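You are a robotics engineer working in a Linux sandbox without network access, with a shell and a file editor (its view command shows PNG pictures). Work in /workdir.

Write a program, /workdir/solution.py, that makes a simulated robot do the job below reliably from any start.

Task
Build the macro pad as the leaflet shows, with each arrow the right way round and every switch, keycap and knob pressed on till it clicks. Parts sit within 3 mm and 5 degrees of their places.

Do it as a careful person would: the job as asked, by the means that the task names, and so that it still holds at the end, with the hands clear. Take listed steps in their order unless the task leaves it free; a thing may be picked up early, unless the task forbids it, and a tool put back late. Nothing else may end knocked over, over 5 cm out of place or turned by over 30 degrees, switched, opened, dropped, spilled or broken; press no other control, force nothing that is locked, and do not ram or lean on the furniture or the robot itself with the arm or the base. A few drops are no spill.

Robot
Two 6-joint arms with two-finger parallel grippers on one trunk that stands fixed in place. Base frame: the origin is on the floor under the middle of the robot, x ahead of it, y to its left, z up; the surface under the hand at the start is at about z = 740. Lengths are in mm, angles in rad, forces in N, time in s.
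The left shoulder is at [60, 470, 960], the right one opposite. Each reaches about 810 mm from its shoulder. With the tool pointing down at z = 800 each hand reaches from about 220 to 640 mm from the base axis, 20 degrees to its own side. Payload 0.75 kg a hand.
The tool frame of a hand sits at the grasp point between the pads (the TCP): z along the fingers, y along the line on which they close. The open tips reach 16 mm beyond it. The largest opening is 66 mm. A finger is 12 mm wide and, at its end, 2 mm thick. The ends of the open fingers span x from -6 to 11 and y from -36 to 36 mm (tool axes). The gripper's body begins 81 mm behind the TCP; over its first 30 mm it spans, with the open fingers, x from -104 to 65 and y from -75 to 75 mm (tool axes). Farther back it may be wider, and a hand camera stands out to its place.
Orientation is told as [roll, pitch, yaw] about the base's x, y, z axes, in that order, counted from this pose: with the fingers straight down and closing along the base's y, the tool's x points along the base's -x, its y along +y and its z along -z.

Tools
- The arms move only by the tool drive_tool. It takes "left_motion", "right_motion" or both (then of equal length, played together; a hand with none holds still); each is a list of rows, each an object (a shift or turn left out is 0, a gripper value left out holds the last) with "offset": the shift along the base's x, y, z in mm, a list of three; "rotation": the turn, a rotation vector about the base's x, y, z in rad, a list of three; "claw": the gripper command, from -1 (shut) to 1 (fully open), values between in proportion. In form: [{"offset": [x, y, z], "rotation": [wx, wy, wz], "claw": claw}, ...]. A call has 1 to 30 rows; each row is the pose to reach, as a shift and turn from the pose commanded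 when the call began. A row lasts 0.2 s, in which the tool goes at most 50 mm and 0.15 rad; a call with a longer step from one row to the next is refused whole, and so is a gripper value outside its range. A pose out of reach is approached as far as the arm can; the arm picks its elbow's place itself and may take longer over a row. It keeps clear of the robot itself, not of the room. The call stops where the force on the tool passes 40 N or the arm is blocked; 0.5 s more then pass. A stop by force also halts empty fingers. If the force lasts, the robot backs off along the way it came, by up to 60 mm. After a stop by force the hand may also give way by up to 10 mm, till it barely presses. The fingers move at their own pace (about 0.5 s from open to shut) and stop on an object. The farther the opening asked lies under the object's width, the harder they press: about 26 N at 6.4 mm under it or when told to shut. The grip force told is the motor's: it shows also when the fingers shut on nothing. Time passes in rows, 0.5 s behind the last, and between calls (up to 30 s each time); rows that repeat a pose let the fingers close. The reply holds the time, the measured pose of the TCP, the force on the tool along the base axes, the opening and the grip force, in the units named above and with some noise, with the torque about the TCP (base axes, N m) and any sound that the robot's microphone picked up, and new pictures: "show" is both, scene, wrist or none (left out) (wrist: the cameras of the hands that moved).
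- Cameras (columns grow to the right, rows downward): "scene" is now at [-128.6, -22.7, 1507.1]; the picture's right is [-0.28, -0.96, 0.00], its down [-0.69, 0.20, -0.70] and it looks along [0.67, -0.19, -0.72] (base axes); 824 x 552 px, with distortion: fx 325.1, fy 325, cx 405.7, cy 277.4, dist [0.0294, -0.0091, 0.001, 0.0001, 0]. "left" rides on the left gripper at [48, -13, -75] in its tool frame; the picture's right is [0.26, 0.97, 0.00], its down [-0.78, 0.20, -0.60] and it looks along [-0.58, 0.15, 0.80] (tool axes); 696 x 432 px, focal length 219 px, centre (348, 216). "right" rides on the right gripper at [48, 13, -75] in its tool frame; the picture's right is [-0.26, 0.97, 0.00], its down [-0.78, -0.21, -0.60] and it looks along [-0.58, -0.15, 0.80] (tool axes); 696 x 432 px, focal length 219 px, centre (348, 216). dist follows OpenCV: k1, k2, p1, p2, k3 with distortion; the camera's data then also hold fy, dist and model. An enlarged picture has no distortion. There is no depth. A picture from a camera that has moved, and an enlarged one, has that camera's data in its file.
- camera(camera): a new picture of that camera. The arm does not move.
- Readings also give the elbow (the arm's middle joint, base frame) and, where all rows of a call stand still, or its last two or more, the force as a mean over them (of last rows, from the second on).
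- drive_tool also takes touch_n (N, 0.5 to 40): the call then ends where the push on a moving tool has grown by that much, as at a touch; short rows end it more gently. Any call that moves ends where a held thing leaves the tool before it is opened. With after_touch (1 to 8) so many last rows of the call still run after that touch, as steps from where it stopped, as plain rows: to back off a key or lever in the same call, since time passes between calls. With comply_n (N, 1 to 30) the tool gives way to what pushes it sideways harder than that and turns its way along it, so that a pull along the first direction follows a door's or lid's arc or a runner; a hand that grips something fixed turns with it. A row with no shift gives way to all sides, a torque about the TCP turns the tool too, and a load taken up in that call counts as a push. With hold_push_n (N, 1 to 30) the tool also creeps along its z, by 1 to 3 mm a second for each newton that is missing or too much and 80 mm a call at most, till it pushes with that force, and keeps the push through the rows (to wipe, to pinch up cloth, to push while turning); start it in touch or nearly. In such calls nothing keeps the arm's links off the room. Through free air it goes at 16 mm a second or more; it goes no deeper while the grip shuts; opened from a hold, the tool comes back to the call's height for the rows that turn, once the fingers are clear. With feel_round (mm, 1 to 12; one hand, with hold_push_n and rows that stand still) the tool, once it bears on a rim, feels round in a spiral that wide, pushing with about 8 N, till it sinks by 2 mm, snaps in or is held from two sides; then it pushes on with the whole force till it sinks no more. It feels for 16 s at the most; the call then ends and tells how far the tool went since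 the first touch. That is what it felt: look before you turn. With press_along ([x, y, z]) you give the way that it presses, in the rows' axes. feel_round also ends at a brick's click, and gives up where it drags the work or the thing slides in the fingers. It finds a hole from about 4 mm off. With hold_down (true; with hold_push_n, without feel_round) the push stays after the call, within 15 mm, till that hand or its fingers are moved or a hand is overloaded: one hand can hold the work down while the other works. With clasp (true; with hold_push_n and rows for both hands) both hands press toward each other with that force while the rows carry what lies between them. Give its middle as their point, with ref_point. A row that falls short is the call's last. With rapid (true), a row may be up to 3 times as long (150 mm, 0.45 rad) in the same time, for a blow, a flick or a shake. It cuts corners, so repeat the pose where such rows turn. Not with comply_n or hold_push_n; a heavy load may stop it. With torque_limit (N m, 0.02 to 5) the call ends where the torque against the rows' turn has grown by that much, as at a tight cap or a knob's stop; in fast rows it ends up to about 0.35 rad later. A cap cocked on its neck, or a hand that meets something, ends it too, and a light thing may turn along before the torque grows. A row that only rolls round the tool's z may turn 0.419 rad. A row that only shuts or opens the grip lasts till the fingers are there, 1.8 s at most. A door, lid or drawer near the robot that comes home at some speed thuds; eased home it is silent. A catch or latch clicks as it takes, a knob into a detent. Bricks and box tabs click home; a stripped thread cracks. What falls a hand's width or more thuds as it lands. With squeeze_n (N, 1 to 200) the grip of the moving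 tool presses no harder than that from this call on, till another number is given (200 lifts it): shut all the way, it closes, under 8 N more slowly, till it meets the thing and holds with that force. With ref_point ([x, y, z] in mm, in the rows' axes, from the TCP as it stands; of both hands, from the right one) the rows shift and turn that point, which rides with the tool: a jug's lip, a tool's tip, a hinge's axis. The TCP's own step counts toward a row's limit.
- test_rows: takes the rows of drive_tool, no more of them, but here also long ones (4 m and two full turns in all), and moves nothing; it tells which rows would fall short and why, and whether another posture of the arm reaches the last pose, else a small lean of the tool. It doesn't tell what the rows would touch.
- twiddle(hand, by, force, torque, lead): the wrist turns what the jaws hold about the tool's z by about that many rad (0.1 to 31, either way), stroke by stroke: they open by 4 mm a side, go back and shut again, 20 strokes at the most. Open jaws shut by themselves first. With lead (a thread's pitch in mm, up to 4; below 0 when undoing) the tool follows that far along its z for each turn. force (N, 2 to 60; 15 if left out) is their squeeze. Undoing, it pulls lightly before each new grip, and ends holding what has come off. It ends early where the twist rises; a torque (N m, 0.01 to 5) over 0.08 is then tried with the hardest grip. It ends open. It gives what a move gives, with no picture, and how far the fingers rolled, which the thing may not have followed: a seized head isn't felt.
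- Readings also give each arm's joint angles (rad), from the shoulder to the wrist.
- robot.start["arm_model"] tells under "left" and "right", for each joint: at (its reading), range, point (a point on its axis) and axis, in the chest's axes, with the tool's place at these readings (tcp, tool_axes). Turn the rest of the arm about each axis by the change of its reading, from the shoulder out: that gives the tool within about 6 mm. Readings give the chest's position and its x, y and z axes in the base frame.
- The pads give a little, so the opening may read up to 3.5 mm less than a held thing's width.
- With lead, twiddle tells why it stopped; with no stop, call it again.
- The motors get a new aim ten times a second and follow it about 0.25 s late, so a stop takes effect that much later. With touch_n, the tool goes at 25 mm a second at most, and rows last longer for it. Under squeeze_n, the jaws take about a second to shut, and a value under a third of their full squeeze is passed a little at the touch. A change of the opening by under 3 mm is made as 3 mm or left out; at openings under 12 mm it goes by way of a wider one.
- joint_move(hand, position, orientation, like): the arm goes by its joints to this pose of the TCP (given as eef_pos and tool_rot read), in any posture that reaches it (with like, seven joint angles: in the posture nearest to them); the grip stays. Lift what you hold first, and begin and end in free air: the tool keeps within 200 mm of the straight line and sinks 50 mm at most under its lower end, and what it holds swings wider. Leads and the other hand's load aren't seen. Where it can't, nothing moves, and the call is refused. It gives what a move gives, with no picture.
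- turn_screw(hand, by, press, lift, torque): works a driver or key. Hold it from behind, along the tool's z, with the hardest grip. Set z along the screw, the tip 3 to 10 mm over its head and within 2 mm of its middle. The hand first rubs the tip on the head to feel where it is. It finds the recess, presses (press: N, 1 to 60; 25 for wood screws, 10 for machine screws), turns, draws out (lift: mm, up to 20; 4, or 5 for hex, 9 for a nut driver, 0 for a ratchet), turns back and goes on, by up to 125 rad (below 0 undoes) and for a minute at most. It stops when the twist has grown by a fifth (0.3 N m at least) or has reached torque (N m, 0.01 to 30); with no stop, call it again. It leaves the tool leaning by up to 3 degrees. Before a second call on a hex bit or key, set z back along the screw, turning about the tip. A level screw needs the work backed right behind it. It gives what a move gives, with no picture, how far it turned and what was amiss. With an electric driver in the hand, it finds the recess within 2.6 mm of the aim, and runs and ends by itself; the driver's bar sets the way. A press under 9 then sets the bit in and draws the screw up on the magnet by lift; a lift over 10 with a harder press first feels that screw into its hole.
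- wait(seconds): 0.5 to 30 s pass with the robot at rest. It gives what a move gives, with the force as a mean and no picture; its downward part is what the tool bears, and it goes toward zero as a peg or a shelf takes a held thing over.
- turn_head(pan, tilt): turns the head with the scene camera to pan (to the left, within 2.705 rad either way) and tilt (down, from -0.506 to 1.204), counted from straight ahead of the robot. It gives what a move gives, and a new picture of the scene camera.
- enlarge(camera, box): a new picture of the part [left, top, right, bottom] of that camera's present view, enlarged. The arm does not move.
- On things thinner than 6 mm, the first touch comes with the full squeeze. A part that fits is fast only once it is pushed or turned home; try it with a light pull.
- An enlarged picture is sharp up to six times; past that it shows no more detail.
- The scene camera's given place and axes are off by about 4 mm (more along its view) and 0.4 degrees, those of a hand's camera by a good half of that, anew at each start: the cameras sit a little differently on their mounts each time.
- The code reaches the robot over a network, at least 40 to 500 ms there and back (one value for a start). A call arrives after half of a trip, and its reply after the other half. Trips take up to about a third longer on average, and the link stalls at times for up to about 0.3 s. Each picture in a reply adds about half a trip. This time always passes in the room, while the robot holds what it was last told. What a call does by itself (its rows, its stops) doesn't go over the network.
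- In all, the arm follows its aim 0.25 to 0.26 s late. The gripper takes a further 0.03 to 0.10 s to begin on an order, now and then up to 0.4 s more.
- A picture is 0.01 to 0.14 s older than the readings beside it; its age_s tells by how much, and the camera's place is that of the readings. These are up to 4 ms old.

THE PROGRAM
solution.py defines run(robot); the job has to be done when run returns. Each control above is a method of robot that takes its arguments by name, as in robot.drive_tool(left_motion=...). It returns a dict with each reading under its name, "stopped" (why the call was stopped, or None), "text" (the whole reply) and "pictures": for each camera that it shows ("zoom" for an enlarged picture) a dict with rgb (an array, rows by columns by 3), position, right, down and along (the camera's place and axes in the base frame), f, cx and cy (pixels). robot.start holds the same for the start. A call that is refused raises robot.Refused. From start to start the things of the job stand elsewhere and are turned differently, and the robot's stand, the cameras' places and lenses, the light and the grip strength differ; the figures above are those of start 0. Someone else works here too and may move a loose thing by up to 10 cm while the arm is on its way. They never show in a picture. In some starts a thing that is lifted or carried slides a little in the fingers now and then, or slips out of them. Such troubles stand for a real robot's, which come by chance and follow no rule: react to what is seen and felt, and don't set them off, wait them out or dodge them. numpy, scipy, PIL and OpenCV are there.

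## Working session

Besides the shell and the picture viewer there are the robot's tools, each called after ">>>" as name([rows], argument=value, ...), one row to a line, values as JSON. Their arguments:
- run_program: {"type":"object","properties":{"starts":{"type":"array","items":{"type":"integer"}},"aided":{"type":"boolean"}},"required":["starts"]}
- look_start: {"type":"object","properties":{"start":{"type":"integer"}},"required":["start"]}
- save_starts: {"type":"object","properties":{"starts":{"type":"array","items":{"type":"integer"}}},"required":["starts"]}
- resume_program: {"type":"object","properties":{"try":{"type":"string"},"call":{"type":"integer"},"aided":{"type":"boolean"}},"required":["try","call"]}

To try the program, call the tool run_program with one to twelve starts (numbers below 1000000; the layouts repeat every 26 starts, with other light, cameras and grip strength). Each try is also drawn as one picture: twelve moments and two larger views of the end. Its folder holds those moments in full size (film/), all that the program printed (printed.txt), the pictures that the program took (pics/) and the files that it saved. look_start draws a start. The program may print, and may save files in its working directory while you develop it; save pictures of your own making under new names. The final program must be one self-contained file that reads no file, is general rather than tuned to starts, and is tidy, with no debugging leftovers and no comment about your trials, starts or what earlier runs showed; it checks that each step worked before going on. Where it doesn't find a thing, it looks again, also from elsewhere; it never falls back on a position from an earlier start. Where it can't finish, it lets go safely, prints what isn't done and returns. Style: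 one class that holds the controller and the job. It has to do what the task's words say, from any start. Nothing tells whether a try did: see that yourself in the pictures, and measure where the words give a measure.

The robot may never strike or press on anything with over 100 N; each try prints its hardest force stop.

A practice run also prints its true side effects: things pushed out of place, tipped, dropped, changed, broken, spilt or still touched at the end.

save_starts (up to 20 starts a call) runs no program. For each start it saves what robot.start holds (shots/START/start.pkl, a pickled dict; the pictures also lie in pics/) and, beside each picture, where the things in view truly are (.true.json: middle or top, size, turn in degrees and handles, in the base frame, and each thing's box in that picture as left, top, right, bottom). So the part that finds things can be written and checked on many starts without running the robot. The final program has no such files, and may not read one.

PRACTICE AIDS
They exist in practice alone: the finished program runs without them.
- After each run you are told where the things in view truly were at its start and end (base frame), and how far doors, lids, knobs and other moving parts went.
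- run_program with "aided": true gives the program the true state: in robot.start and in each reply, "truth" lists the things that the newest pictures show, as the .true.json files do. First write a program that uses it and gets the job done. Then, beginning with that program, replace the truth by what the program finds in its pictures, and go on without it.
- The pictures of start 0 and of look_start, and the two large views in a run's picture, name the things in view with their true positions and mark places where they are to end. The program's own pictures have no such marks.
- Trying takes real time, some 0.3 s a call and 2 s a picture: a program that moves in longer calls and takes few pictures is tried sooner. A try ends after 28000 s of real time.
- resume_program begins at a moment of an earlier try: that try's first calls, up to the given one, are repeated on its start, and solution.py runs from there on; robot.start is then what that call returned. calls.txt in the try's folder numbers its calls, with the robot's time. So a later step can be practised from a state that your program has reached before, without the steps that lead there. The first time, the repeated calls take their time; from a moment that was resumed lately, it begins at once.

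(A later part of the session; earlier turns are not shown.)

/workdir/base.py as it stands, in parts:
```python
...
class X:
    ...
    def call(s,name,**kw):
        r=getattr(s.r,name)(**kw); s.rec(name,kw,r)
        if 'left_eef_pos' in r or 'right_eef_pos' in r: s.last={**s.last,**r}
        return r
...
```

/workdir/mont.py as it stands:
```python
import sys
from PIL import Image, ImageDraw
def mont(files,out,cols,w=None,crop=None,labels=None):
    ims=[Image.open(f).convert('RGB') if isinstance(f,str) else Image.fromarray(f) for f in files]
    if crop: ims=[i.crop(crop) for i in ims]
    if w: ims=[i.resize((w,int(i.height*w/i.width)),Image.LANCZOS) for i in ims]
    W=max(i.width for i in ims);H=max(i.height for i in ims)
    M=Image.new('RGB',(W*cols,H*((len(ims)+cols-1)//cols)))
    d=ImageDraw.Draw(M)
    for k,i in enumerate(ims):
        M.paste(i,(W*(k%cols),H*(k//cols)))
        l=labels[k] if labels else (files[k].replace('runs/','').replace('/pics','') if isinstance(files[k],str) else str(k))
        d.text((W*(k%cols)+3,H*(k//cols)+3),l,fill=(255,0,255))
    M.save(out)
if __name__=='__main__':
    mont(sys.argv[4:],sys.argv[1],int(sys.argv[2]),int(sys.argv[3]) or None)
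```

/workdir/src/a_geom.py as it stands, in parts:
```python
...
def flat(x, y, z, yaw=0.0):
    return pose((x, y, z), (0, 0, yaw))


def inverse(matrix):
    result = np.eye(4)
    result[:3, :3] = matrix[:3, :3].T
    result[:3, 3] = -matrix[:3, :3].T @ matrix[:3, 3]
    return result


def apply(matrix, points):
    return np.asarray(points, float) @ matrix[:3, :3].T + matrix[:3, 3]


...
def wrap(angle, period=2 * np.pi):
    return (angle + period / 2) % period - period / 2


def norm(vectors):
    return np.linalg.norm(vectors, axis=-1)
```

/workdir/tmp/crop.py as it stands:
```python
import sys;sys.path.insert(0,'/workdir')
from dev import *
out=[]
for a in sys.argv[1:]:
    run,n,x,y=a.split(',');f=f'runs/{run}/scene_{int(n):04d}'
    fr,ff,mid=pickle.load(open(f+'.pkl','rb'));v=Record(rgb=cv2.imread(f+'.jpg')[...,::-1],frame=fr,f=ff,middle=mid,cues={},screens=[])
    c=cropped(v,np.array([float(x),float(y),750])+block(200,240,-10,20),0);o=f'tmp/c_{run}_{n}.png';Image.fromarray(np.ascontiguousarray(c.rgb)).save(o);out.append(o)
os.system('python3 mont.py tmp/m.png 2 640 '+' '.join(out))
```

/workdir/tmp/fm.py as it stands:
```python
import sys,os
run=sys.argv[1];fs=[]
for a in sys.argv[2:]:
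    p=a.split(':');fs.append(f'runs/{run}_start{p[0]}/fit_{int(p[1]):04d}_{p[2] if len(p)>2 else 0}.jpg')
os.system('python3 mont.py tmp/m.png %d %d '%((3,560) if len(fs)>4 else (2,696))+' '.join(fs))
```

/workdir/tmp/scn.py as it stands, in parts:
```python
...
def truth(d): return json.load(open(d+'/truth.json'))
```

```bash
cd /workdir && cat > tmp/tr.py <<'E'
# tr.py RUN_startN name call...  : truth of things relative to the case frame
import sys;sys.path.insert(0,'/workdir')
from dev import *
T={}
for l in open('runs/'+sys.argv[1]+'/truth.jsonl'): n,t=json.loads(l);T[n]=t
for n in [x for a in sys.argv[3:] for x in (range(int(a.split('-')[0]),int(a.split('-')[-1])+1))]:
    if n not in T: continue
    c=[k for k in T[n] if 'case' in k['name']]
    if not c: print(n,'no case',[(k['centre'],k['yaw'],k['tilt']) for k in T[n] if sys.argv[2] in k['name']]);continue
    P=flat(*c[0]['centre'][:2],740,np.radians(c[0]['yaw']))@flat(0,2.25,0)
    print(n,c[0]['centre'][:2],c[0]['yaw'],[(apply(inverse(P),k['centre']).round(1).tolist(),round(np.degrees(wrap(np.radians(k['yaw']-c[0]['yaw'])))),k['tilt']) for k in T[n] if sys.argv[2] in k['name'] and norm(apply(inverse(P),k['centre'])[:2])<90])
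E
python3 tmp/tr.py 035_start9 board 35-44; python3 tmp/tr.py 035_start6 gold 368-376 383-389 396-402 411-417 455-462;  ls runs/035_start8/log.txt; awk '/take (board|plate|case)|laid|rel |load|MISH/; /take switch/{exit}' runs/035_start8/log.txt | cut -c1-130 | head -5; head -c 600 runs/035_start8/log.txt
```

```text
35 [521.0, -11.0] 76.0 [([1.9, -1.8, 45.0], -1, 1)]
36 [521.0, -11.0] 76.0 [([1.9, -1.8, 45.0], -1, 1)]
37 [521.0, -11.0] 76.0 [([0.2, 0.9, 31.0], -1, 1)]
38 [521.0, -11.0] 76.0 [([2.4, 0.4, 30.0], 0, 0)]
39 [521.0, -11.0] 76.0 [([1.5, 0.2, 30.0], 0, 1)]
40 [521.0, -11.0] 76.0 [([-2.4, -0.8, 28.0], 2, 6)]
41 [521.0, -11.0] 76.0 [([-2.7, 0.2, 26.0], 0, 4)]
42 [521.0, -11.0] 76.0 [([-2.7, 0.2, 26.0], 0, 4)]
43 [521.0, -11.0] 76.0 [([-2.7, 0.2, 26.0], 0, 4)]
44 [521.0, -11.0] 76.0 [([-2.7, 0.2, 26.0], 0, 4)]
368 [353.0, 35.0] 12.0 [([35.2, 18.9, 43.0], 151, 16)]
369 [353.0, 35.0] 12.0 [([36.1, 18.7, 39.0], 151, 16)]
370 [353.0, 35.0] 12.0 [([39.8, 11.8, 41.0], 151, 17)]
371 [353.0, 35.0] 12.0 [([39.4, 14.9, 38.0], 150, 1)]
372 [353.0, 35.0] 13.0 [([39.0, 15.4, 35.0], 133, 11)]
373 [352.0, 36.0] 13.0 [([39.7, 14.2, 33.0], 134, 11)]
374 [352.0, 36.0] 13.0 [([39.7, 14.2, 31.0], 134, 8)]
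375 [352.0, 36.0] 13.0 [([39.7, 14.2, 31.0], 134, 8)]
376 [352.0, 36.0] 13.0 [([39.7, 14.2, 31.0], 134, 8)]
383 [352.0, 36.0] 13.0 [([38.5, 17.6, 37.0], 160, 21)]
384 [353.0, 36.0] 13.0 [([39.0, 15.4, 38.0], 160, 21)]
385 [353.0, 35.0] 13.0 [([40.0, 15.2, 36.0], 158, 4)]
386 [352.0, 36.0] 13.0 [([39.7, 14.2, 31.0], 158, 3)]
387 [352.0, 36.0] 13.0 [([39.7, 14.2, 31.0], 158, 3)]
388 [352.0, 36.0] 13.0 [([39.7, 14.2, 31.0], 158, 3)]
389 [352.0, 36.0] 13.0 [([39.7, 14.2, 31.0], 158, 4)]
396 [352.0, 36.0] 13.0 [([37.7, 18.8, 38.0], 66, 18)]
397 [353.0, 36.0] 13.0 [([38.8, 14.5, 39.0], 66, 18)]
398 [353.0, 36.0] 13.0 [([38.8, 14.5, 35.0], 68, 1)]
399 [353.0, 36.0] 13.0 [([39.0, 15.4, 31.0], 68, 1)]
400 [353.0, 36.0] 13.0 [([39.0, 15.4, 31.0], 68, 1)]
401 [353.0, 36.0] 13.0 [([39.0, 15.4, 31.0], 68, 2)]
402 [353.0, 36.0] 13.0 [([39.0, 15.4, 31.0], 69, 2)]
411 [353.0, 36.0] 13.0 [([37.9, 19.8, 38.0], -135, 18)]
412 [353.0, 36.0] 13.0 [([40.2, 16.2, 39.0], -135, 18)]
413 [353.0, 36.0] 13.0 [([39.7, 14.2, 35.0], -135, 1)]
414 [353.0, 37.0] 14.0 [([39.0, 13.8, 31.0], -135, 1)]
415 [353.0, 37.0] 14.0 [([39.0, 13.8, 31.0], -136, 1)]
416 [353.0, 37.0] 14.0 [([39.0, 13.8, 31.0], -136, 1)]
417 [353.0, 37.0] 14.0 [([39.0, 13.8, 31.0], -136, 1)]
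455 [353.0, 37.0] 14.0 [([37.1, 18.4, 38.0], 137, 19)]
456 [353.0, 37.0] 14.0 [([39.3, 14.8, 38.0], 137, 19)]
457 [353.0, 37.0] 14.0 [([39.3, 14.8, 35.0], 136, 1)]
458 [353.0, 37.0] 14.0 [([38.3, 15.0, 32.0], 135, 9)]
459 [353.0, 37.0] 14.0 [([39.3, 14.8, 32.0], 135, 9)]
460 [353.0, 37.0] 14.0 [([39.3, 14.8, 28.0], 135, 6)]
461 [353.0, 37.0] 14.0 [([39.3, 14.8, 29.0], 135, 3)]
462 [353.0, 37.0] 14.0 [([39.0, 13.8, 29.0], 135, 0)]
runs/035_start8/log.txt
      drv 3 [-1.2  1.1  1.7 -0.3 -0.5 -0. ] F [1.8 0.  0.8] o 65.9
      drv 4 [ 0.2 -0.1  2.3  0.2 -0.3 -0.1] F [ 1.5 -0.1  1. ] o 65.9
   adopt plate 1 [(0.86, 321.0, -133.0), (0.29, 822.0, 398.0)]
   adopt board 1 [(0.73, 342.0, 191.0), (0.49, 384.0, 189.0)]
   adopt case 1 [(0.68, 513.0, 9.0)]
   adopt switch 6 [(0.69, 430.0, 173.0), (0.69, 612.0, 19.0), (0.68, 447.0, 131.0), (0.52, 394.0, 48.0), (0.52, 367.0, 8.0)]
   adopt red 1 [(0.82, 624.0, -75.0), (0.34, 397.0, -342.0)]
   adopt orange 1 [(0.78, 458.0, -112.0)]
   adopt yellow 1 [(0.7, 470.0, -165.0), (0.29, 349.0, -318.0)]
   adopt 
```

```bash
cd /workdir && awk '/take gold/{f=1} f' runs/035_start6/log.txt | grep 'take\|load\|feel\|fit.* 160 ' | head -32 | cut -c1-140; python3 tmp/fm.py 035 6:366 6:380:1 6:393:1 6:408:1 6:452 6:381
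```

```text
[335 703s] take gold left 13 0.0 cost 0.2 at [473. 304. 740.] -4 tilt 0 stop None
     fit 338 160 0.59 331 [ 0.4  0.8 -0.9  0.2 -0.  -4.9] sd [2.4 2.3 0.7 0.3 0.3 6.4]
     fit 342 160 0.56 276 [ 0.1 -0.1  0.2  0.6  0.6  0. ] sd [0.7 0.9 0.5 1.5 1.2 0.9]
     fit 342 160 0.57 290 [ 0.1 -0.1  0.2  0.6  0.6 -1.6] sd [1.9 2.7 3.  9.6 6.6 5.7]
    load [-0.2 -0.  -0.2  0.1  0.8 -0. ] 
[343 722s] feel gold span 531 q [ 0.92  0.84  1.2  -0.06  1.09 -0.09] tilt 0.02
     fit 366 160 0.32 282 [ 2.4 -2.9  1.3 -1.6 -1.6  0. ] sd [0.7 0.9 0.5 1.5 1.2 0.9]
     fit 366 160 0.4 301 [ 1.1 -0.9  5.  -0.3 -1.7  0.4] sd [1.9 2.7 3.  9.5 6.8 5.7]
    load [-1.4  0.4 -5.  -1.3 -1.2 -0.4] SLID
[367 764s] feel gold span 534 q [ 0.91  0.86  1.18 -0.03  1.13 -0.09] tilt 0.03
     fit 379 160 0.43 278 [ 1.5 -1.   0.5 -2.  -1.  -0. ] sd [0.9 0.6 0.5 1.2 1.5 0.9]
     fit 379 160 0.51 292 [ 1.1 -1.1  1.7 -4.2 -2.9 -0.7] sd [2.5 1.7 3.  6.6 9.7 5.7]
    load [-1.4 -0.3 -1.7  1.9 -4.7  0.8] SLID
[380 790s] feel gold span 546 q [ 0.91  0.91  1.09 -0.02  1.24  0.32] tilt 0.09
     fit 393 160 0.57 294 [-0.1  0.1  0.5 -2.5  0.8  0. ] sd [0.6 0.9 0.5 1.5 1.2 0.9]
     fit 393 160 0.57 300 [-0.   0.1  0.6 -2.7  0.7  1.8] sd [1.6 2.6 3.  9.8 6.3 5.7]
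    load [ 0.1 -0.1 -0.5 -0.7 -2.5 -0.2] 
[394 819s] feel gold span 536 q [ 0.97  0.87  1.17 -0.19  1.15 -1.11] tilt 0.14
     fit 407 160 0.63 308 [-0.  -0.2  1.1  2.5 -1.6  0. ] sd [0.8 0.7 0.5 1.2 1.5 0.9]
     fit 407 160 0.64 307 [-0.1 -0.2  1.2  2.7 -1.5 -0.2] sd [2.4 1.8 3.  7.1 9.3 5.7]
    load [ 0.3 -0.1 -1.1 -1.  -2.7 -0.2] 
[408 849s] feel gold span 526 q [0.85 0.84 1.23 0.13 1.08 1.37] tilt 0.15
     fit 421 160 0.62 306 [-0.  -0.2  1.1  2.6 -1.6  0.1] sd [0.8 0.7 0.5 1.2 1.5 0.9]
     fit 421 160 0.63 308 [-0.1 -0.2  1.2  2.7 -1.6 -2.5] sd [2.4 1.8 3.  7.1 9.3 5.7]
    load [ 0.3 -0.1 -1.  -1.1 -2.8 -0.2] 
[422 875s] feel gold span 525 q [0.85 0.84 1.24 0.12 1.08 1.38] tilt 0.15
     fit 443 160 0.51 294 [-0.1 -0.   0.4 -0.6 -1.6  0.1] sd [0.8 0.7 0.5 1.2 1.5 0.9]
     fit 443 160 0.52 297 [-0.1 -0.   0.5 -0.6 -1.7  1.7] sd [2.4 1.9 3.  7.2 9.3 5.7]
    load [ 0.1 -0.1 -0.4 -0.5 -1.7 -0.1] 
[446 918s] take gold left 13 0.0 cost 0.1 at [405. 128. 740.] 30 tilt 0 stop None
     fit 448 160 0.53 298 [-0.7  0.2 -0.2 -0.  -0.  -0.8] sd [3.1 3.1 0.7 0.3 0.3 4.1]
     fit 452 160 0.58 264 [ 0.3 -0.5  0.6  0.6  0.7 -0. ] sd [0.7 0.9 0.5 1.5 1.2 0.9]Traceback (most recent call last):
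  File "/workdir/mont.py", line 16, in <module>
    mont(sys.argv[4:],sys.argv[1],int(sys.argv[2]),int(sys.argv[3]) or None)
    ~~~~^^^^^^^^^^^^^^^^^^^^^^^^^^^^^^^^^^^^^^^^^^^^^^^^^^^^^^^^^^^^^^^^^^^^
  File "/workdir/mont.py", line 4, in mont
    ims=[Image.open(f).convert('RGB') if isinstance(f,str) else Image.fromarray(f) for f in files]
         ~~~~~~~~~~^^^
    fp = builtins.open(filename, "rb")
FileNotFoundError: [Errno 2] No such file or directory: 'runs/035_start6/fit_0380_1.jpg'
```

```bash
cd /workdir && sed -n '/\[343 722s\] feel/,/367 764s/p' runs/035_start6/log.txt | grep -v 'fit\|drv' | cut -c1-120; python3 tmp/fm.py 035 6:342 6:366:1 6:379:1 6:393:1 6:421 6:422
```

```text
[343 722s] feel gold span 531 q [ 0.92  0.84  1.2  -0.06  1.09 -0.09] tilt 0.02
      rel 344 [ -0.6   3.    2.9 -14.9  -8.1  -0.1] F [-0.7 -1.3  0.6] o 18.1
      rel 345 [  0.2   0.2   3.1 -15.6  -8.1  -0.1] F [0.4 0.3 0. ] o 18.1
      rel 346 [ -1.9   1.7   4.  -15.5  -7.8   0.1] F [0.5 0.  1.5] o 18.1
      rel 347 [ -1.8   3.3  -1.6 -15.2  -7.7   0.2] F [-0.3  0.2  2.2] o 18.1
      rel 348 [  2.1  -1.9   0.5 -15.7  -8.2   0.1] F [-2.9  3.8  0.8] o 18.1
      rel 349 [ 0.9 -0.3 -1.7 -0.2  0.2 -0. ] F [-3.1  3.2  1.4] o 18.1
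      rel 350 [-1.1  4.5  0.2  0.7  0.7  0.1] F [ 3.5 -3.9  3.5] o 18.1
      rel 351 [-0.5  3.6 -1.5  0.6  0.6  0.3] F [-1.6  3.5 13. ] o 18.1
      rel 352 [-0.8  3.5 -6.3  0.3  0.8  0.4] F [ 0.3 -0.4 18. ] o 17.9
      rel 353 [-0.7  3.5 -6.4  0.3  0.8  0.4] F [-0.5  2.6 28.2] o 17.9
   !! 354 stopped in row 3 (left hand): the force on the tool passed its limit at 43 N (the readings are from after the 
      rel 354 [-0.5  3.2 -6.2  0.3  0.6  0.6] F [-0.4 -0.3  4.9] o 17.8
[354 746s] MISHAP stopped in row 3 (left hand): the force on the tool passed its limit at 43 N (the readings are from af
[354 746s] RECOVER
   adopt case 1 [(0.61, 352.0, 34.0)]
   adopt silver 1 [(0.57, 657.0, -107.0), (0.19, 534.0, -299.0)]
[364 755s] survey missing []
    load [-1.4  0.4 -5.  -1.3 -1.2 -0.4] SLID
[367 764s] feel gold span 534 q [ 0.91  0.86  1.18 -0.03  1.13 -0.09] tilt 0.03
```

View /workdir/tmp/m.png

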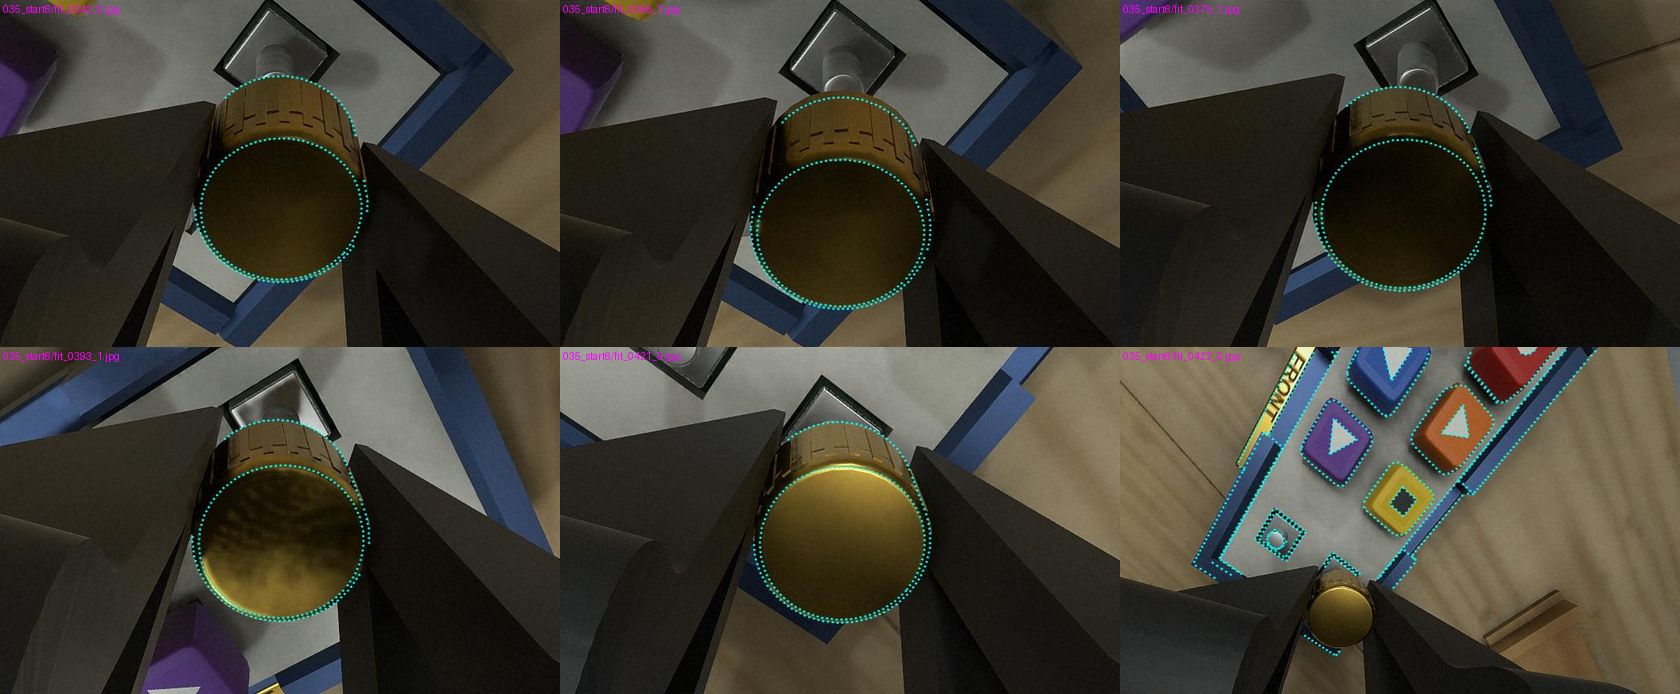

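```bash
cd /workdir && sed -n '/take orange/,/506 912s. MISHAP/p' runs/035_start9/log.txt | cut -c1-140; python3 - <<'E'
import json
for l in open('/workdir/runs/035_start9/truth.jsonl'):
    n,t=json.loads(l)
    if n in (0,1,12,490,498,499,500,501,502,503,504,505,506,507,508,516): print(n,[(x['name'][:8],x['centre'],x['yaw'],x['tilt']) for x in t if 'orange' in x['name'] or 'green' in x['name']or 'blue' in x['name']])
E
python3 - <<'E'
import glob
print(sorted(glob.glob('/workdir/runs/035_start9/fit_050*')))
E
python3 tmp/crop.py 035_start9,516,470,-130
```

```text
[499 895s] take orange right 3 -0.15 cost 0.8 at [ 476. -137.  740.] -163 tilt 0 stop None
      drv 500 [ 2.5  2.3  0.6  0.  -0.1  0.3] F [ 2.  -0.5  0.1] o 17.1
      drv 502 [-4.1 -2.1 -4.3 -0.6  0.6  0.1] F [-1.6 -1.2  1.2] o 29.3
     fit 503 67 0.7 260 [ 0.3 -0.1 -1.   0.2  0.2  0.8] sd [2.4 2.4 0.7 0.3 0.3 4.9]
     fit 503 67 0.7 260 [ 0.3 -0.1 -1.   0.2  0.2  0.8] sd [2.4 2.4 0.7 0.3 0.3 4.9]
      drv 504 [ 0.9 -0.3  0.4  0.  -0.1 -0. ] F [-3.9 -2.3  0.9] o 29.3
      drv 505 [ 1.5  0.6  0.3  0.1 -0.1  0.1] F [-3.7 -2.2  1.1] o 10.1
      drv 506 [ 1.6  0.8  0.4  0.4 -0.1  0.2] F [-0.8 -1.5  0.5] o 29.0
[506 912s] MISHAP the fingers have missed the orange
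1 [('orange k', [477.0, -134.0, 746.0], -162.0, 0), ('green ke', [384.0, 34.0, 746.0], 142.0, 0), ('blue key', [523.0, -164.0, 746.0], -73.0, 0)]
12 [('orange k', [477.0, -134.0, 746.0], -162.0, 0), ('green ke', [384.0, 34.0, 746.0], 142.0, 0), ('blue key', [523.0, -164.0, 746.0], -73.0, 0)]
490 [('orange k', [477.0, -134.0, 746.0], -162.0, 0), ('green ke', [332.0, 36.0, 746.0], 165.0, 0), ('blue key', [523.0, -164.0, 746.0], -73.0, 0)]
498 [('orange k', [477.0, -134.0, 746.0], -162.0, 0), ('green ke', [332.0, 36.0, 746.0], 165.0, 0), ('blue key', [523.0, -164.0, 746.0], -73.0, 0)]
499 [('orange k', [477.0, -134.0, 746.0], -162.0, 0), ('green ke', [332.0, 36.0, 746.0], 165.0, 0), ('blue key', [523.0, -164.0, 746.0], -73.0, 0)]
500 [('orange k', [477.0, -134.0, 746.0], -162.0, 0), ('green ke', [332.0, 36.0, 746.0], 165.0, 0), ('blue key', [523.0, -164.0, 746.0], -73.0, 0)]
501 [('orange k', [477.0, -134.0, 746.0], -162.0, 0), ('green ke', [332.0, 36.0, 746.0], 165.0, 0), ('blue key', [523.0, -164.0, 746.0], -73.0, 0)]
502 [('orange k', [477.0, -134.0, 746.0], -162.0, 0), ('green ke', [332.0, 36.0, 746.0], 165.0, 0), ('blue key', [523.0, -164.0, 746.0], -73.0, 0)]
503 [('orange k', [477.0, -134.0, 746.0], -162.0, 0), ('green ke', [332.0, 36.0, 746.0], 165.0, 0), ('blue key', [523.0, -164.0, 746.0], -73.0, 0)]
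504 [('orange k', [486.0, -132.0, 749.0], 17.0, 92), ('green ke', [332.0, 36.0, 746.0], 165.0, 0), ('blue key', [523.0, -164.0, 746.0], -73.0, 0)]
505 [('orange k', [478.0, -133.0, 749.0], -75.0, 90), ('green ke', [332.0, 36.0, 746.0], 165.0, 0), ('blue key', [523.0, -164.0, 746.0], -73.0, 0)]
506 [('orange k', [479.0, -133.0, 749.0], 21.0, 97), ('green ke', [332.0, 36.0, 746.0], 165.0, 0), ('blue key', [523.0, -164.0, 746.0], -73.0, 0)]
507 [('orange k', [479.0, -133.0, 749.0], 21.0, 97), ('green ke', [332.0, 36.0, 746.0], 165.0, 0), ('blue key', [523.0, -164.0, 746.0], -73.0, 0)]
508 [('orange k', [479.0, -133.0, 749.0], 21.0, 97), ('green ke', [332.0, 36.0, 746.0], 165.0, 0), ('blue key', [523.0, -164.0, 746.0], -73.0, 0)]
516 [('orange k', [479.0, -133.0, 749.0], 21.0, 97), ('green ke', [332.0, 36.0, 746.0], 165.0, 0), ('blue key', [523.0, -164.0, 746.0], -73.0, 0)]
['/workdir/runs/035_start9/fit_0503_0.jpg', '/workdir/runs/035_start9/fit_0503_1.jpg']Traceback (most recent call last):
  File "/workdir/tmp/crop.py", line 6, in <module>
    fr,ff,mid=pickle.load(open(f+'.pkl','rb'));v=Record(rgb=cv2.imread(f+'.jpg')[...,::-1],frame=fr,f=ff,middle=mid,cues={},screens=[])
                          ~~~~^^^^^^^^^^^^^^^
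FileNotFoundError: [Errno 2] No such file or directory: 'runs/035_start9/scene_0516.pkl'
```

```bash
cd /workdir && grep -l 'slipped\|thud' runs/*/log.txt runs/*/printed.txt 2>/dev/null; grep -h '!!' runs/03[1-5]*/log.txt | sed 's/^ *!! [0-9]* //' | cut -c1-70 | sort | uniq -c | sort -rn | head; grep -B3 'SLID' runs/03[45]*/log.txt | grep 'SLID' | cut -c6-120
```

```text
    140 None heard: snap
     66 None stops so far: 2
      8 None stops so far: 1
      6 stopped in row 4 (right hand): the force on the tool passed its limit 
      3 stopped in row 7 (left hand): the force on the tool passed its limit a
      3 stopped in row 3 (right hand): the force on the tool passed its limit 
      3 stopped in row 2 (left hand): the force on the tool passed its limit a
      2 stopped in row 6 (left hand): the force on the tool passed its limit a
      2 stopped in row 3 (left hand): the force on the tool passed its limit a
      2 stopped in row 12 (right hand): the force on the tool passed its limit
035_start1/log.txt:    load [-1.4  0.   0.3  0.2 -0.1 -0.1] SLID
035_start1/log.txt:    load [ -3.7  -0.3  -2.1   4.3 -10.   -1.1] SLID
035_start11/log.txt:    load [ 0.6  0.2  2.   0.   1.4 -3.7] SLID
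035_start6/log.txt:    load [-1.3  0.3 -0.5 -4.2 -2.3  1.3] SLID
035_start6/log.txt:    load [-1.4  0.4 -5.  -1.3 -1.2 -0.4] SLID
035_start6/log.txt:    load [-1.4 -0.3 -1.7  1.9 -4.7  0.8] SLID
035_start9/log.txt:    load [-1.4  0.5  2.2  0.6  0.   0.1] SLID
035_start9/log.txt:    load [-0.9  0.6 -0.4 -3.5  0.1 -0.2] SLID
035_start9/log.txt:    load [-3.6 -0.  -1.2 -0.5 -7.   0.4] SLID
035_start9/log.txt:    load [ 0.3  0.2  2.  -0.4  1.3 -0.8] SLID
035_start9/log.txt:    load [-4.1  0.3  0.6  2.3 -9.7  0.1] SLID
035_start9/log.txt:    load [ -1.   -0.4  -3.3  -1.2 -14.6  -0.7] SLID
```

```bash
cd /workdir && cat src/a_geom.py | head -95; cat src/c_fit.py
```

```text
"""Builds the macro pad of the leaflet: board, plate, six switches, six keycaps, two knobs.

Lengths are in mm, angles in rad. A pose is a 4 x 4 matrix. A part's frame has its origin in the middle of its
underside, x to the leaflet's right, y to the leaflet's back and z up.
"""
import itertools

import cv2
import numpy as np
from scipy.spatial import ConvexHull
from scipy.spatial.transform import Rotation

TABLE = 740.0
UP = np.array([0.0, 0.0, 1.0])
DOWNWARD = np.diag([-1.0, 1.0, -1.0, 1.0])


class Record:
    """Some named values."""

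    def __init__(self, **values):
        vars(self).update(values)


# ---------------------------------------------------------------- poses

def pose(place=(0, 0, 0), turn=(0, 0, 0)):
    matrix = np.eye(4)
    matrix[:3, :3] = cv2.Rodrigues(np.asarray(turn, float))[0]
    matrix[:3, 3] = place
    return matrix


def flat(x, y, z, yaw=0.0):
    return pose((x, y, z), (0, 0, yaw))


def inverse(matrix):
    result = np.eye(4)
    result[:3, :3] = matrix[:3, :3].T
    result[:3, 3] = -matrix[:3, :3].T @ matrix[:3, 3]
    return result


def apply(matrix, points):
    return np.asarray(points, float) @ matrix[:3, :3].T + matrix[:3, 3]


def turn_of(matrix):
    return Rotation.from_matrix(matrix[:3, :3]).as_rotvec()


def yaw_of(matrix):
    return np.arctan2(matrix[1, 0] - matrix[0, 1], matrix[0, 0] + matrix[1, 1])


def tilt_of(matrix):
    return np.arccos(np.clip(matrix[2, 2], -1, 1))


def gap(start, end):
    """Shift and turn, along the base axes, that lead from one pose to another."""
    return np.r_[end[:3, 3] - start[:3, 3], turn_of(end[:3, :3] @ start[:3, :3].T)]


def moved(matrix, step):
    """The pose after a shift and a turn about its own origin, both along the base axes."""
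    result = pose(turn=step[3:] if len(step) > 3 else (0, 0, 0)) @ matrix
    result[:3, 3] = matrix[:3, 3] + step[:3]
    return result


def raised(matrix, height):
    return moved(matrix, height * UP)


def lever(offset):
    """Turns a small shift and turn of one point of a body into those of another point, this far away."""
    result = np.eye(6)
    result[:3, 3:] = np.cross(offset, np.eye(3))
    return result


def wrap(angle, period=2 * np.pi):
    return (angle + period / 2) % period - period / 2


def norm(vectors):
    return np.linalg.norm(vectors, axis=-1)


# ---------------------------------------------------------------- pictures and edge fitting

def view_of(picture):
    frame = np.eye(4)
    frame[:3, :3] = Rotation.from_matrix(np.c_[picture["right"], picture["down"], picture["along"]]).as_matrix()
    frame[:3, 3] = picture["position"]
    return Record(rgb=np.asarray(picture["rgb"]), frame=frame, f=float(picture["f"]),
                  middle=np.array([picture["cx"], picture["cy"]]) - 0.5, cues={}, screens=[])


def project(view, points):
    local = (np.asarray(points, float) - view.frame[:3, 3]) @ view.frame[:3, :3]
    return view.f * local[..., :2] / np.maximum(local[..., 2:], 1.0) + view.middle


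def rays(view, pixels):
    pixels = np.asarray(pixels, float)
    return np.concatenate([(pixels - view.middle) / view.f, np.ones_like(pixels[..., :1])], -1) @ view.frame[:3, :3].T


def cropped(view, points, margin):
    """The part of a view round some points, with a margin in pixels."""
    pixels, size = project(view, points), np.array(view.rgb.shape[1::-1])
    left, top = np.clip(pixels.min(0) - margin, 0, size - 16).astype(int)
    right, bottom = np.clip(pixels.max(0) + margin, (left + 16, top + 16), size).astype(int)
    return Record(**{**vars(view), "rgb": view.rgb[top:bottom, left:right], "middle": view.middle - (left, top), "cues": {}})


def stitched(views):
    """One view from several enlarged pictures of a camera that stood still."""
    f = min(view.f for view in views)
    spans = [(np.array([(0, 0), view.rgb.shape[1::-1]]) - view.middle) * f / view.f for view in views]
    middle = -np.min(spans, (0, 1))
    width, height = (np.max(spans, (0, 1)) + middle).astype(int)
    rgb = np.zeros((height, width, 3), np.uint8)
    for view in views:
        warp = np.c_[f / view.f * np.eye(2), middle - f / view.f * view.middle]
        cv2.warpAffine(view.rgb, warp, (width, height), rgb, borderMode=cv2.BORDER_TRANSPARENT)
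    return Record(rgb=rgb, frame=views[0].frame, f=f, middle=middle, cues={}, screens=[])


def on_level(view, pixels, height):
    ray = rays(view, pixels)
    return view.frame[:3, 3] + ray * ((height - view.frame[2, 3]) / np.minimum(ray[..., 2:], -1e-3))


def inside(view, pixels, margin=0):
    rows, columns = view.rgb.shape[:2]
    return np.all((pixels >= margin) & (pixels <= [columns - 1 - margin, rows - 1 - margin]), axis=-1)


def hidden(points, eye, solids):
    """Which points are screened from the eye by one of the convex solids (given by their planes)."""
    result = np.zeros(len(points), bool)
    for planes in solids:
        start = points @ planes[:, :3].T + planes[:, 3]
        slope = (planes[:, :3] @ eye + planes[:, 3]) - start
        cross = -start / np.where(np.abs(slope) < 1e-9, 1e-9, slope)
        enter = np.where(slope < 0, cross, 0).max(1)
        leave = np.where(slope >= 0, cross, 1).min(1)
        result |= np.maximum(enter, 0) < leave
    return result


def beside_screens(view, points, normals, offsets):
    """Which edges, at so many pixels along the normals from some points, touch something that stands in front."""
    eye = view.frame[:3, 3]
    per_pixel = normals @ view.frame[:3, :2].T * ((points - eye) @ view.frame[:3, 2:3]) / view.f
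    return np.any([hidden(points + (offsets + side) * per_pixel, eye, view.screens) for side in (-2.5, 2.5)], 0)


def edge_points(view, shape, frame, spacing):
    """Visible points on a shape's edges, about `spacing` pixels apart; an edge's cue is higher on its left."""
    world = apply(frame, shape.corners)
    pixels = project(view, world)
    chains = [(shape.lines[:, :2], shape.lines[:, 2])] if len(shape.lines) else []
    for members, cue in shape.outlines:
        ring = members[cv2.convexHull(pixels[members].astype(np.float32), clockwise=True, returnPoints=False)[:, 0]]
        chains.append((np.c_[ring, np.roll(ring, -1)], np.full(len(ring), cue)))
    ends, cues = (np.concatenate(column) for column in zip(*chains))
    along = pixels[ends[:, 1]] - pixels[ends[:, 0]]
    length = np.minimum(norm(along), 2000)
    total = np.cumsum(length)
    marks = np.arange(spacing / 2, total[-1], spacing)
    which = np.searchsorted(total, marks)
    share = 1 - (total[which] - marks) / length[which]
    ends, cues, along = ends[which], cues[which], along[which]
    local = shape.corners[ends[:, 0]] * (1 - share[:, None]) + shape.corners[ends[:, 1]] * share[:, None]
    world = apply(frame, local)
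    eye = view.frame[:3, 3]
    keep = inside(view, project(view, world), 3) & ((world - eye) @ view.frame[:3, 2] > 20)
    keep[keep] = ~hidden(local[keep], apply(inverse(frame), eye), shape.solids)
    normal = np.c_[along[:, 1], -along[:, 0]] / norm(along)[:, None]
    keep[keep] = ~beside_screens(view, world[keep], normal[keep], 0.0)
    return Record(local=local[keep], normal=normal[keep], cues=cues[keep], ends=ends[keep], share=share[keep])


def cue_image(view, cue, blur):
    """The picture as one cue sees it, in logarithmic units so that the light's strength drops out."""
    name = CUES[cue]
    if (name, blur) not in view.cues:
        smooth = cv2.GaussianBlur(view.rgb.astype(np.float32), (0, 0), blur)
        view.cues[name, blur] = cue_value(name, np.log(smooth + 14))
    return view.cues[name, blur]


def cue_value(name, logs):
    if name == "any":
        return logs
    if name in CAP_TINTS:
        tint = np.stack([logs[..., 0] - logs[..., 1], logs[..., 2] - logs[..., 1]], -1)
        return -np.minimum(norm(tint - np.float32(CAP_TINTS[name])), 0.9)
    return logs @ np.float32(CUE_WEIGHTS[name])


def responses(view, pixels, normal, cues, offsets, blur):
    """Edge strength at the given offsets along each point's normal."""
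    result = np.zeros((len(pixels), len(offsets)), np.float32)
    tangent = np.c_[-normal[:, 1], normal[:, 0]]
    half = max(1.0, blur)
    for cue in np.unique(cues):
        group = cues == cue
        image = cue_image(view, cue, blur)

        def profile(shift):
            line = pixels[group, None] + (offsets + shift)[None, :, None] * normal[group, None]
            spots = [(line + side * tangent[group, None]).astype(np.float32) for side in (-1.5 * half, 0, 1.5 * half)]
            return sum(cv2.remap(image, spot, None, cv2.INTER_LINEAR, borderMode=cv2.BORDER_REPLICATE)
                       for spot in spots) / 3

        if CUES[cue] == "stripe":
            wide = 1.5 * half + 1
            result[group] = profile(0) - np.maximum(profile(wide), profile(-wide))
        elif CUES[cue] == "any":
            result[group] = 0.6 * norm(profile(half) - profile(-half))
        else:
            result[group] = profile(half) - profile(-half)
    return result


def find_edges(view, shape, frame, reach, spacing):
    """For each visible edge point, the four best edges of the picture within `reach` pixels along its normal."""
    points = edge_points(view, shape, frame, spacing)
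    points.pixels = project(view, apply(frame, points.local))
    blur = 0.8 if reach < 7 else 1.5
    step = blur / 1.6
    offsets = step * np.arange(-int(reach / step) - 1, int(reach / step) + 2)
    strength = responses(view, points.pixels, points.normal, points.cues, offsets, blur)
    before, here, after = strength[:, :-2], strength[:, 1:-1], strength[:, 2:]
    peaks = np.where((here >= before) & (here > after) & (here > 0.02), here, 0)
    fine = offsets[1:-1] + step * 0.5 * (after - before) / np.maximum(2 * here - before - after, 1e-6)
    best = np.argsort(-peaks, axis=1)[:, :4]
    peaks, fine = np.take_along_axis(peaks, best, 1), np.take_along_axis(fine, best, 1)
    which = np.nonzero(peaks)[0]
    peaks[peaks > 0] *= ~beside_screens(view, apply(frame, points.local[which]), points.normal[which], fine[peaks > 0, None])
    points.offsets = np.where(peaks > 0, fine, 99.0)
    points.merit = peaks / (peaks + 0.08) * np.sqrt(peaks / peaks.max(1, initial=1e-6, keepdims=True))
    return points


def match(view, points, frame, width):
    """Distance of each point to the edge that suits it best, and a weight that fades with that distance."""
    shift = np.sum((project(view, apply(frame, points.local)) - points.pixels) * points.normal, 1)
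    misses = points.offsets - shift[:, None]
    weights = points.merit / (1 + (misses / width) ** 2) ** 2
    best = np.argmax(weights, 1)[:, None]
    return np.take_along_axis(misses, best, 1)[:, 0], np.take_along_axis(weights, best, 1)[:, 0]


def pixel_slopes(view, points, frame):
    """How each point moves along its normal with a shift and a turn of the frame."""
    world = apply(frame, points.local)
    local = (world - view.frame[:3, 3]) @ view.frame[:3, :3]
    depth = local[:, 2:]
    slope = np.c_[points.normal, -np.sum(points.normal * local[:, :2] / depth, 1)] * view.f / depth
    slope = slope @ view.frame[:3, :3].T
    return np.c_[slope, np.cross(world - frame[:3, 3], slope)]


def fit(views, shape, start, spread, reaches=(12, 6, 3), prior=None):
    """Refines a pose on the edges in some views. `spread` is the prior's covariance, or its six deviations."""
    spread = np.asarray(spread, float)
    stiffness = np.linalg.inv(spread) if spread.ndim == 2 else np.diag(spread ** -2.0)
    prior = start if prior is None else prior
    frame, system = start, stiffness
    for reach in reaches:
        found = [find_edges(view, shape, frame, reach, 4.0) for view in views]
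        for width in np.geomspace(reach / 2, max(reach / 5, 0.9), 5):
            system, pull = stiffness.copy(), stiffness @ gap(frame, prior)
            for view, points in zip(views, found):
                miss, weight = match(view, points, frame, width)
                slopes = pixel_slopes(view, points, frame)
                weighted = slopes.T * (weight / (4 + 2 * width ** 2))
                system += weighted @ slopes
                pull += weighted @ miss
            frame = moved(frame, np.linalg.solve(system, pull))
    weights = np.concatenate([match(view, points, frame, 2.0)[1] for view, points in zip(views, found)])
    return Record(frame=frame, score=float(weights.mean()) if len(weights) > 12 else 0.0, count=len(weights),
                  firmness=system - stiffness, pull=stiffness @ gap(prior, frame))


def search(view, shape, starts, reach, coarse=3, keep=3):
    """Slides the edges of each starting pose over the picture; gives the best few poses, shifted sideways."""
    small = shrunk(view, coarse)
    span = int(reach / coarse) + 1
    size = 2 * span + 1
    results = []
    for start in starts:
        points = edge_points(small, shape, start, 3.0)
        if len(points.cues) < 12:
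            continue
        pixels = np.rint(project(small, apply(start, points.local))).astype(int)
        sectors = np.rint(np.arctan2(points.normal[:, 1], points.normal[:, 0]) * 8 / np.pi).astype(int) % 16
        votes = np.zeros((size, size), np.float32)
        for (column, row), cue, sector in zip(pixels, points.cues, sectors):
            votes += edge_map(small, cue, sector, span)[row:row + size, column:column + size]
        _, top, _, spot = cv2.minMaxLoc(votes)
        depth = (start[:3, 3] - view.frame[:3, 3]) @ view.frame[:3, 2]
        shift = view.frame[:3, :2] @ (np.array(spot) - span) * depth / small.f
        results.append((top / (len(pixels) + 10), moved(start, shift)))
    return [frame for _, frame in sorted(results, key=lambda result: -result[0])[:keep]]


def shrunk(view, factor):
    if ("shrunk", factor) not in view.cues:
        rgb = cv2.resize(view.rgb, None, fx=1 / factor, fy=1 / factor, interpolation=cv2.INTER_AREA)
        view.cues["shrunk", factor] = Record(rgb=rgb, frame=view.frame, f=view.f / factor, cues={},
                                             middle=(view.middle + 0.5) / factor - 0.5)
    small = view.cues["shrunk", factor]
    small.screens = view.screens
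    return small


def edge_map(view, cue, sector, border):
    """How well each pixel suits an edge of this cue whose normal points into one of 16 sectors."""
    key = ("map", cue, sector, border)
    if key not in view.cues:
        image = cue_image(view, cue, 0.7)
        right, down = np.cos(sector * np.pi / 8), np.sin(sector * np.pi / 8)
        slope_right, slope_down = (cv2.Sobel(image, cv2.CV_32F, *order) / 4 for order in ((1, 0), (0, 1)))
        across, along = right * slope_right + down * slope_down, right * slope_down - down * slope_right
        if CUES[cue] == "any":
            strength = 0.6 * (norm(across) - norm(along))
        elif CUES[cue] == "stripe":
            strength = 2 * (image - cv2.GaussianBlur(image, (0, 0), 2))
        else:
            strength = across - np.abs(along)
        strength = np.maximum(strength, 0)
        merit = cv2.GaussianBlur(cv2.dilate(strength / (strength + 0.15), np.ones((2, 2))), (0, 0), 0.7)
        view.cues[key] = np.pad(merit.astype(np.float32), border)
    return view.cues[key]
```

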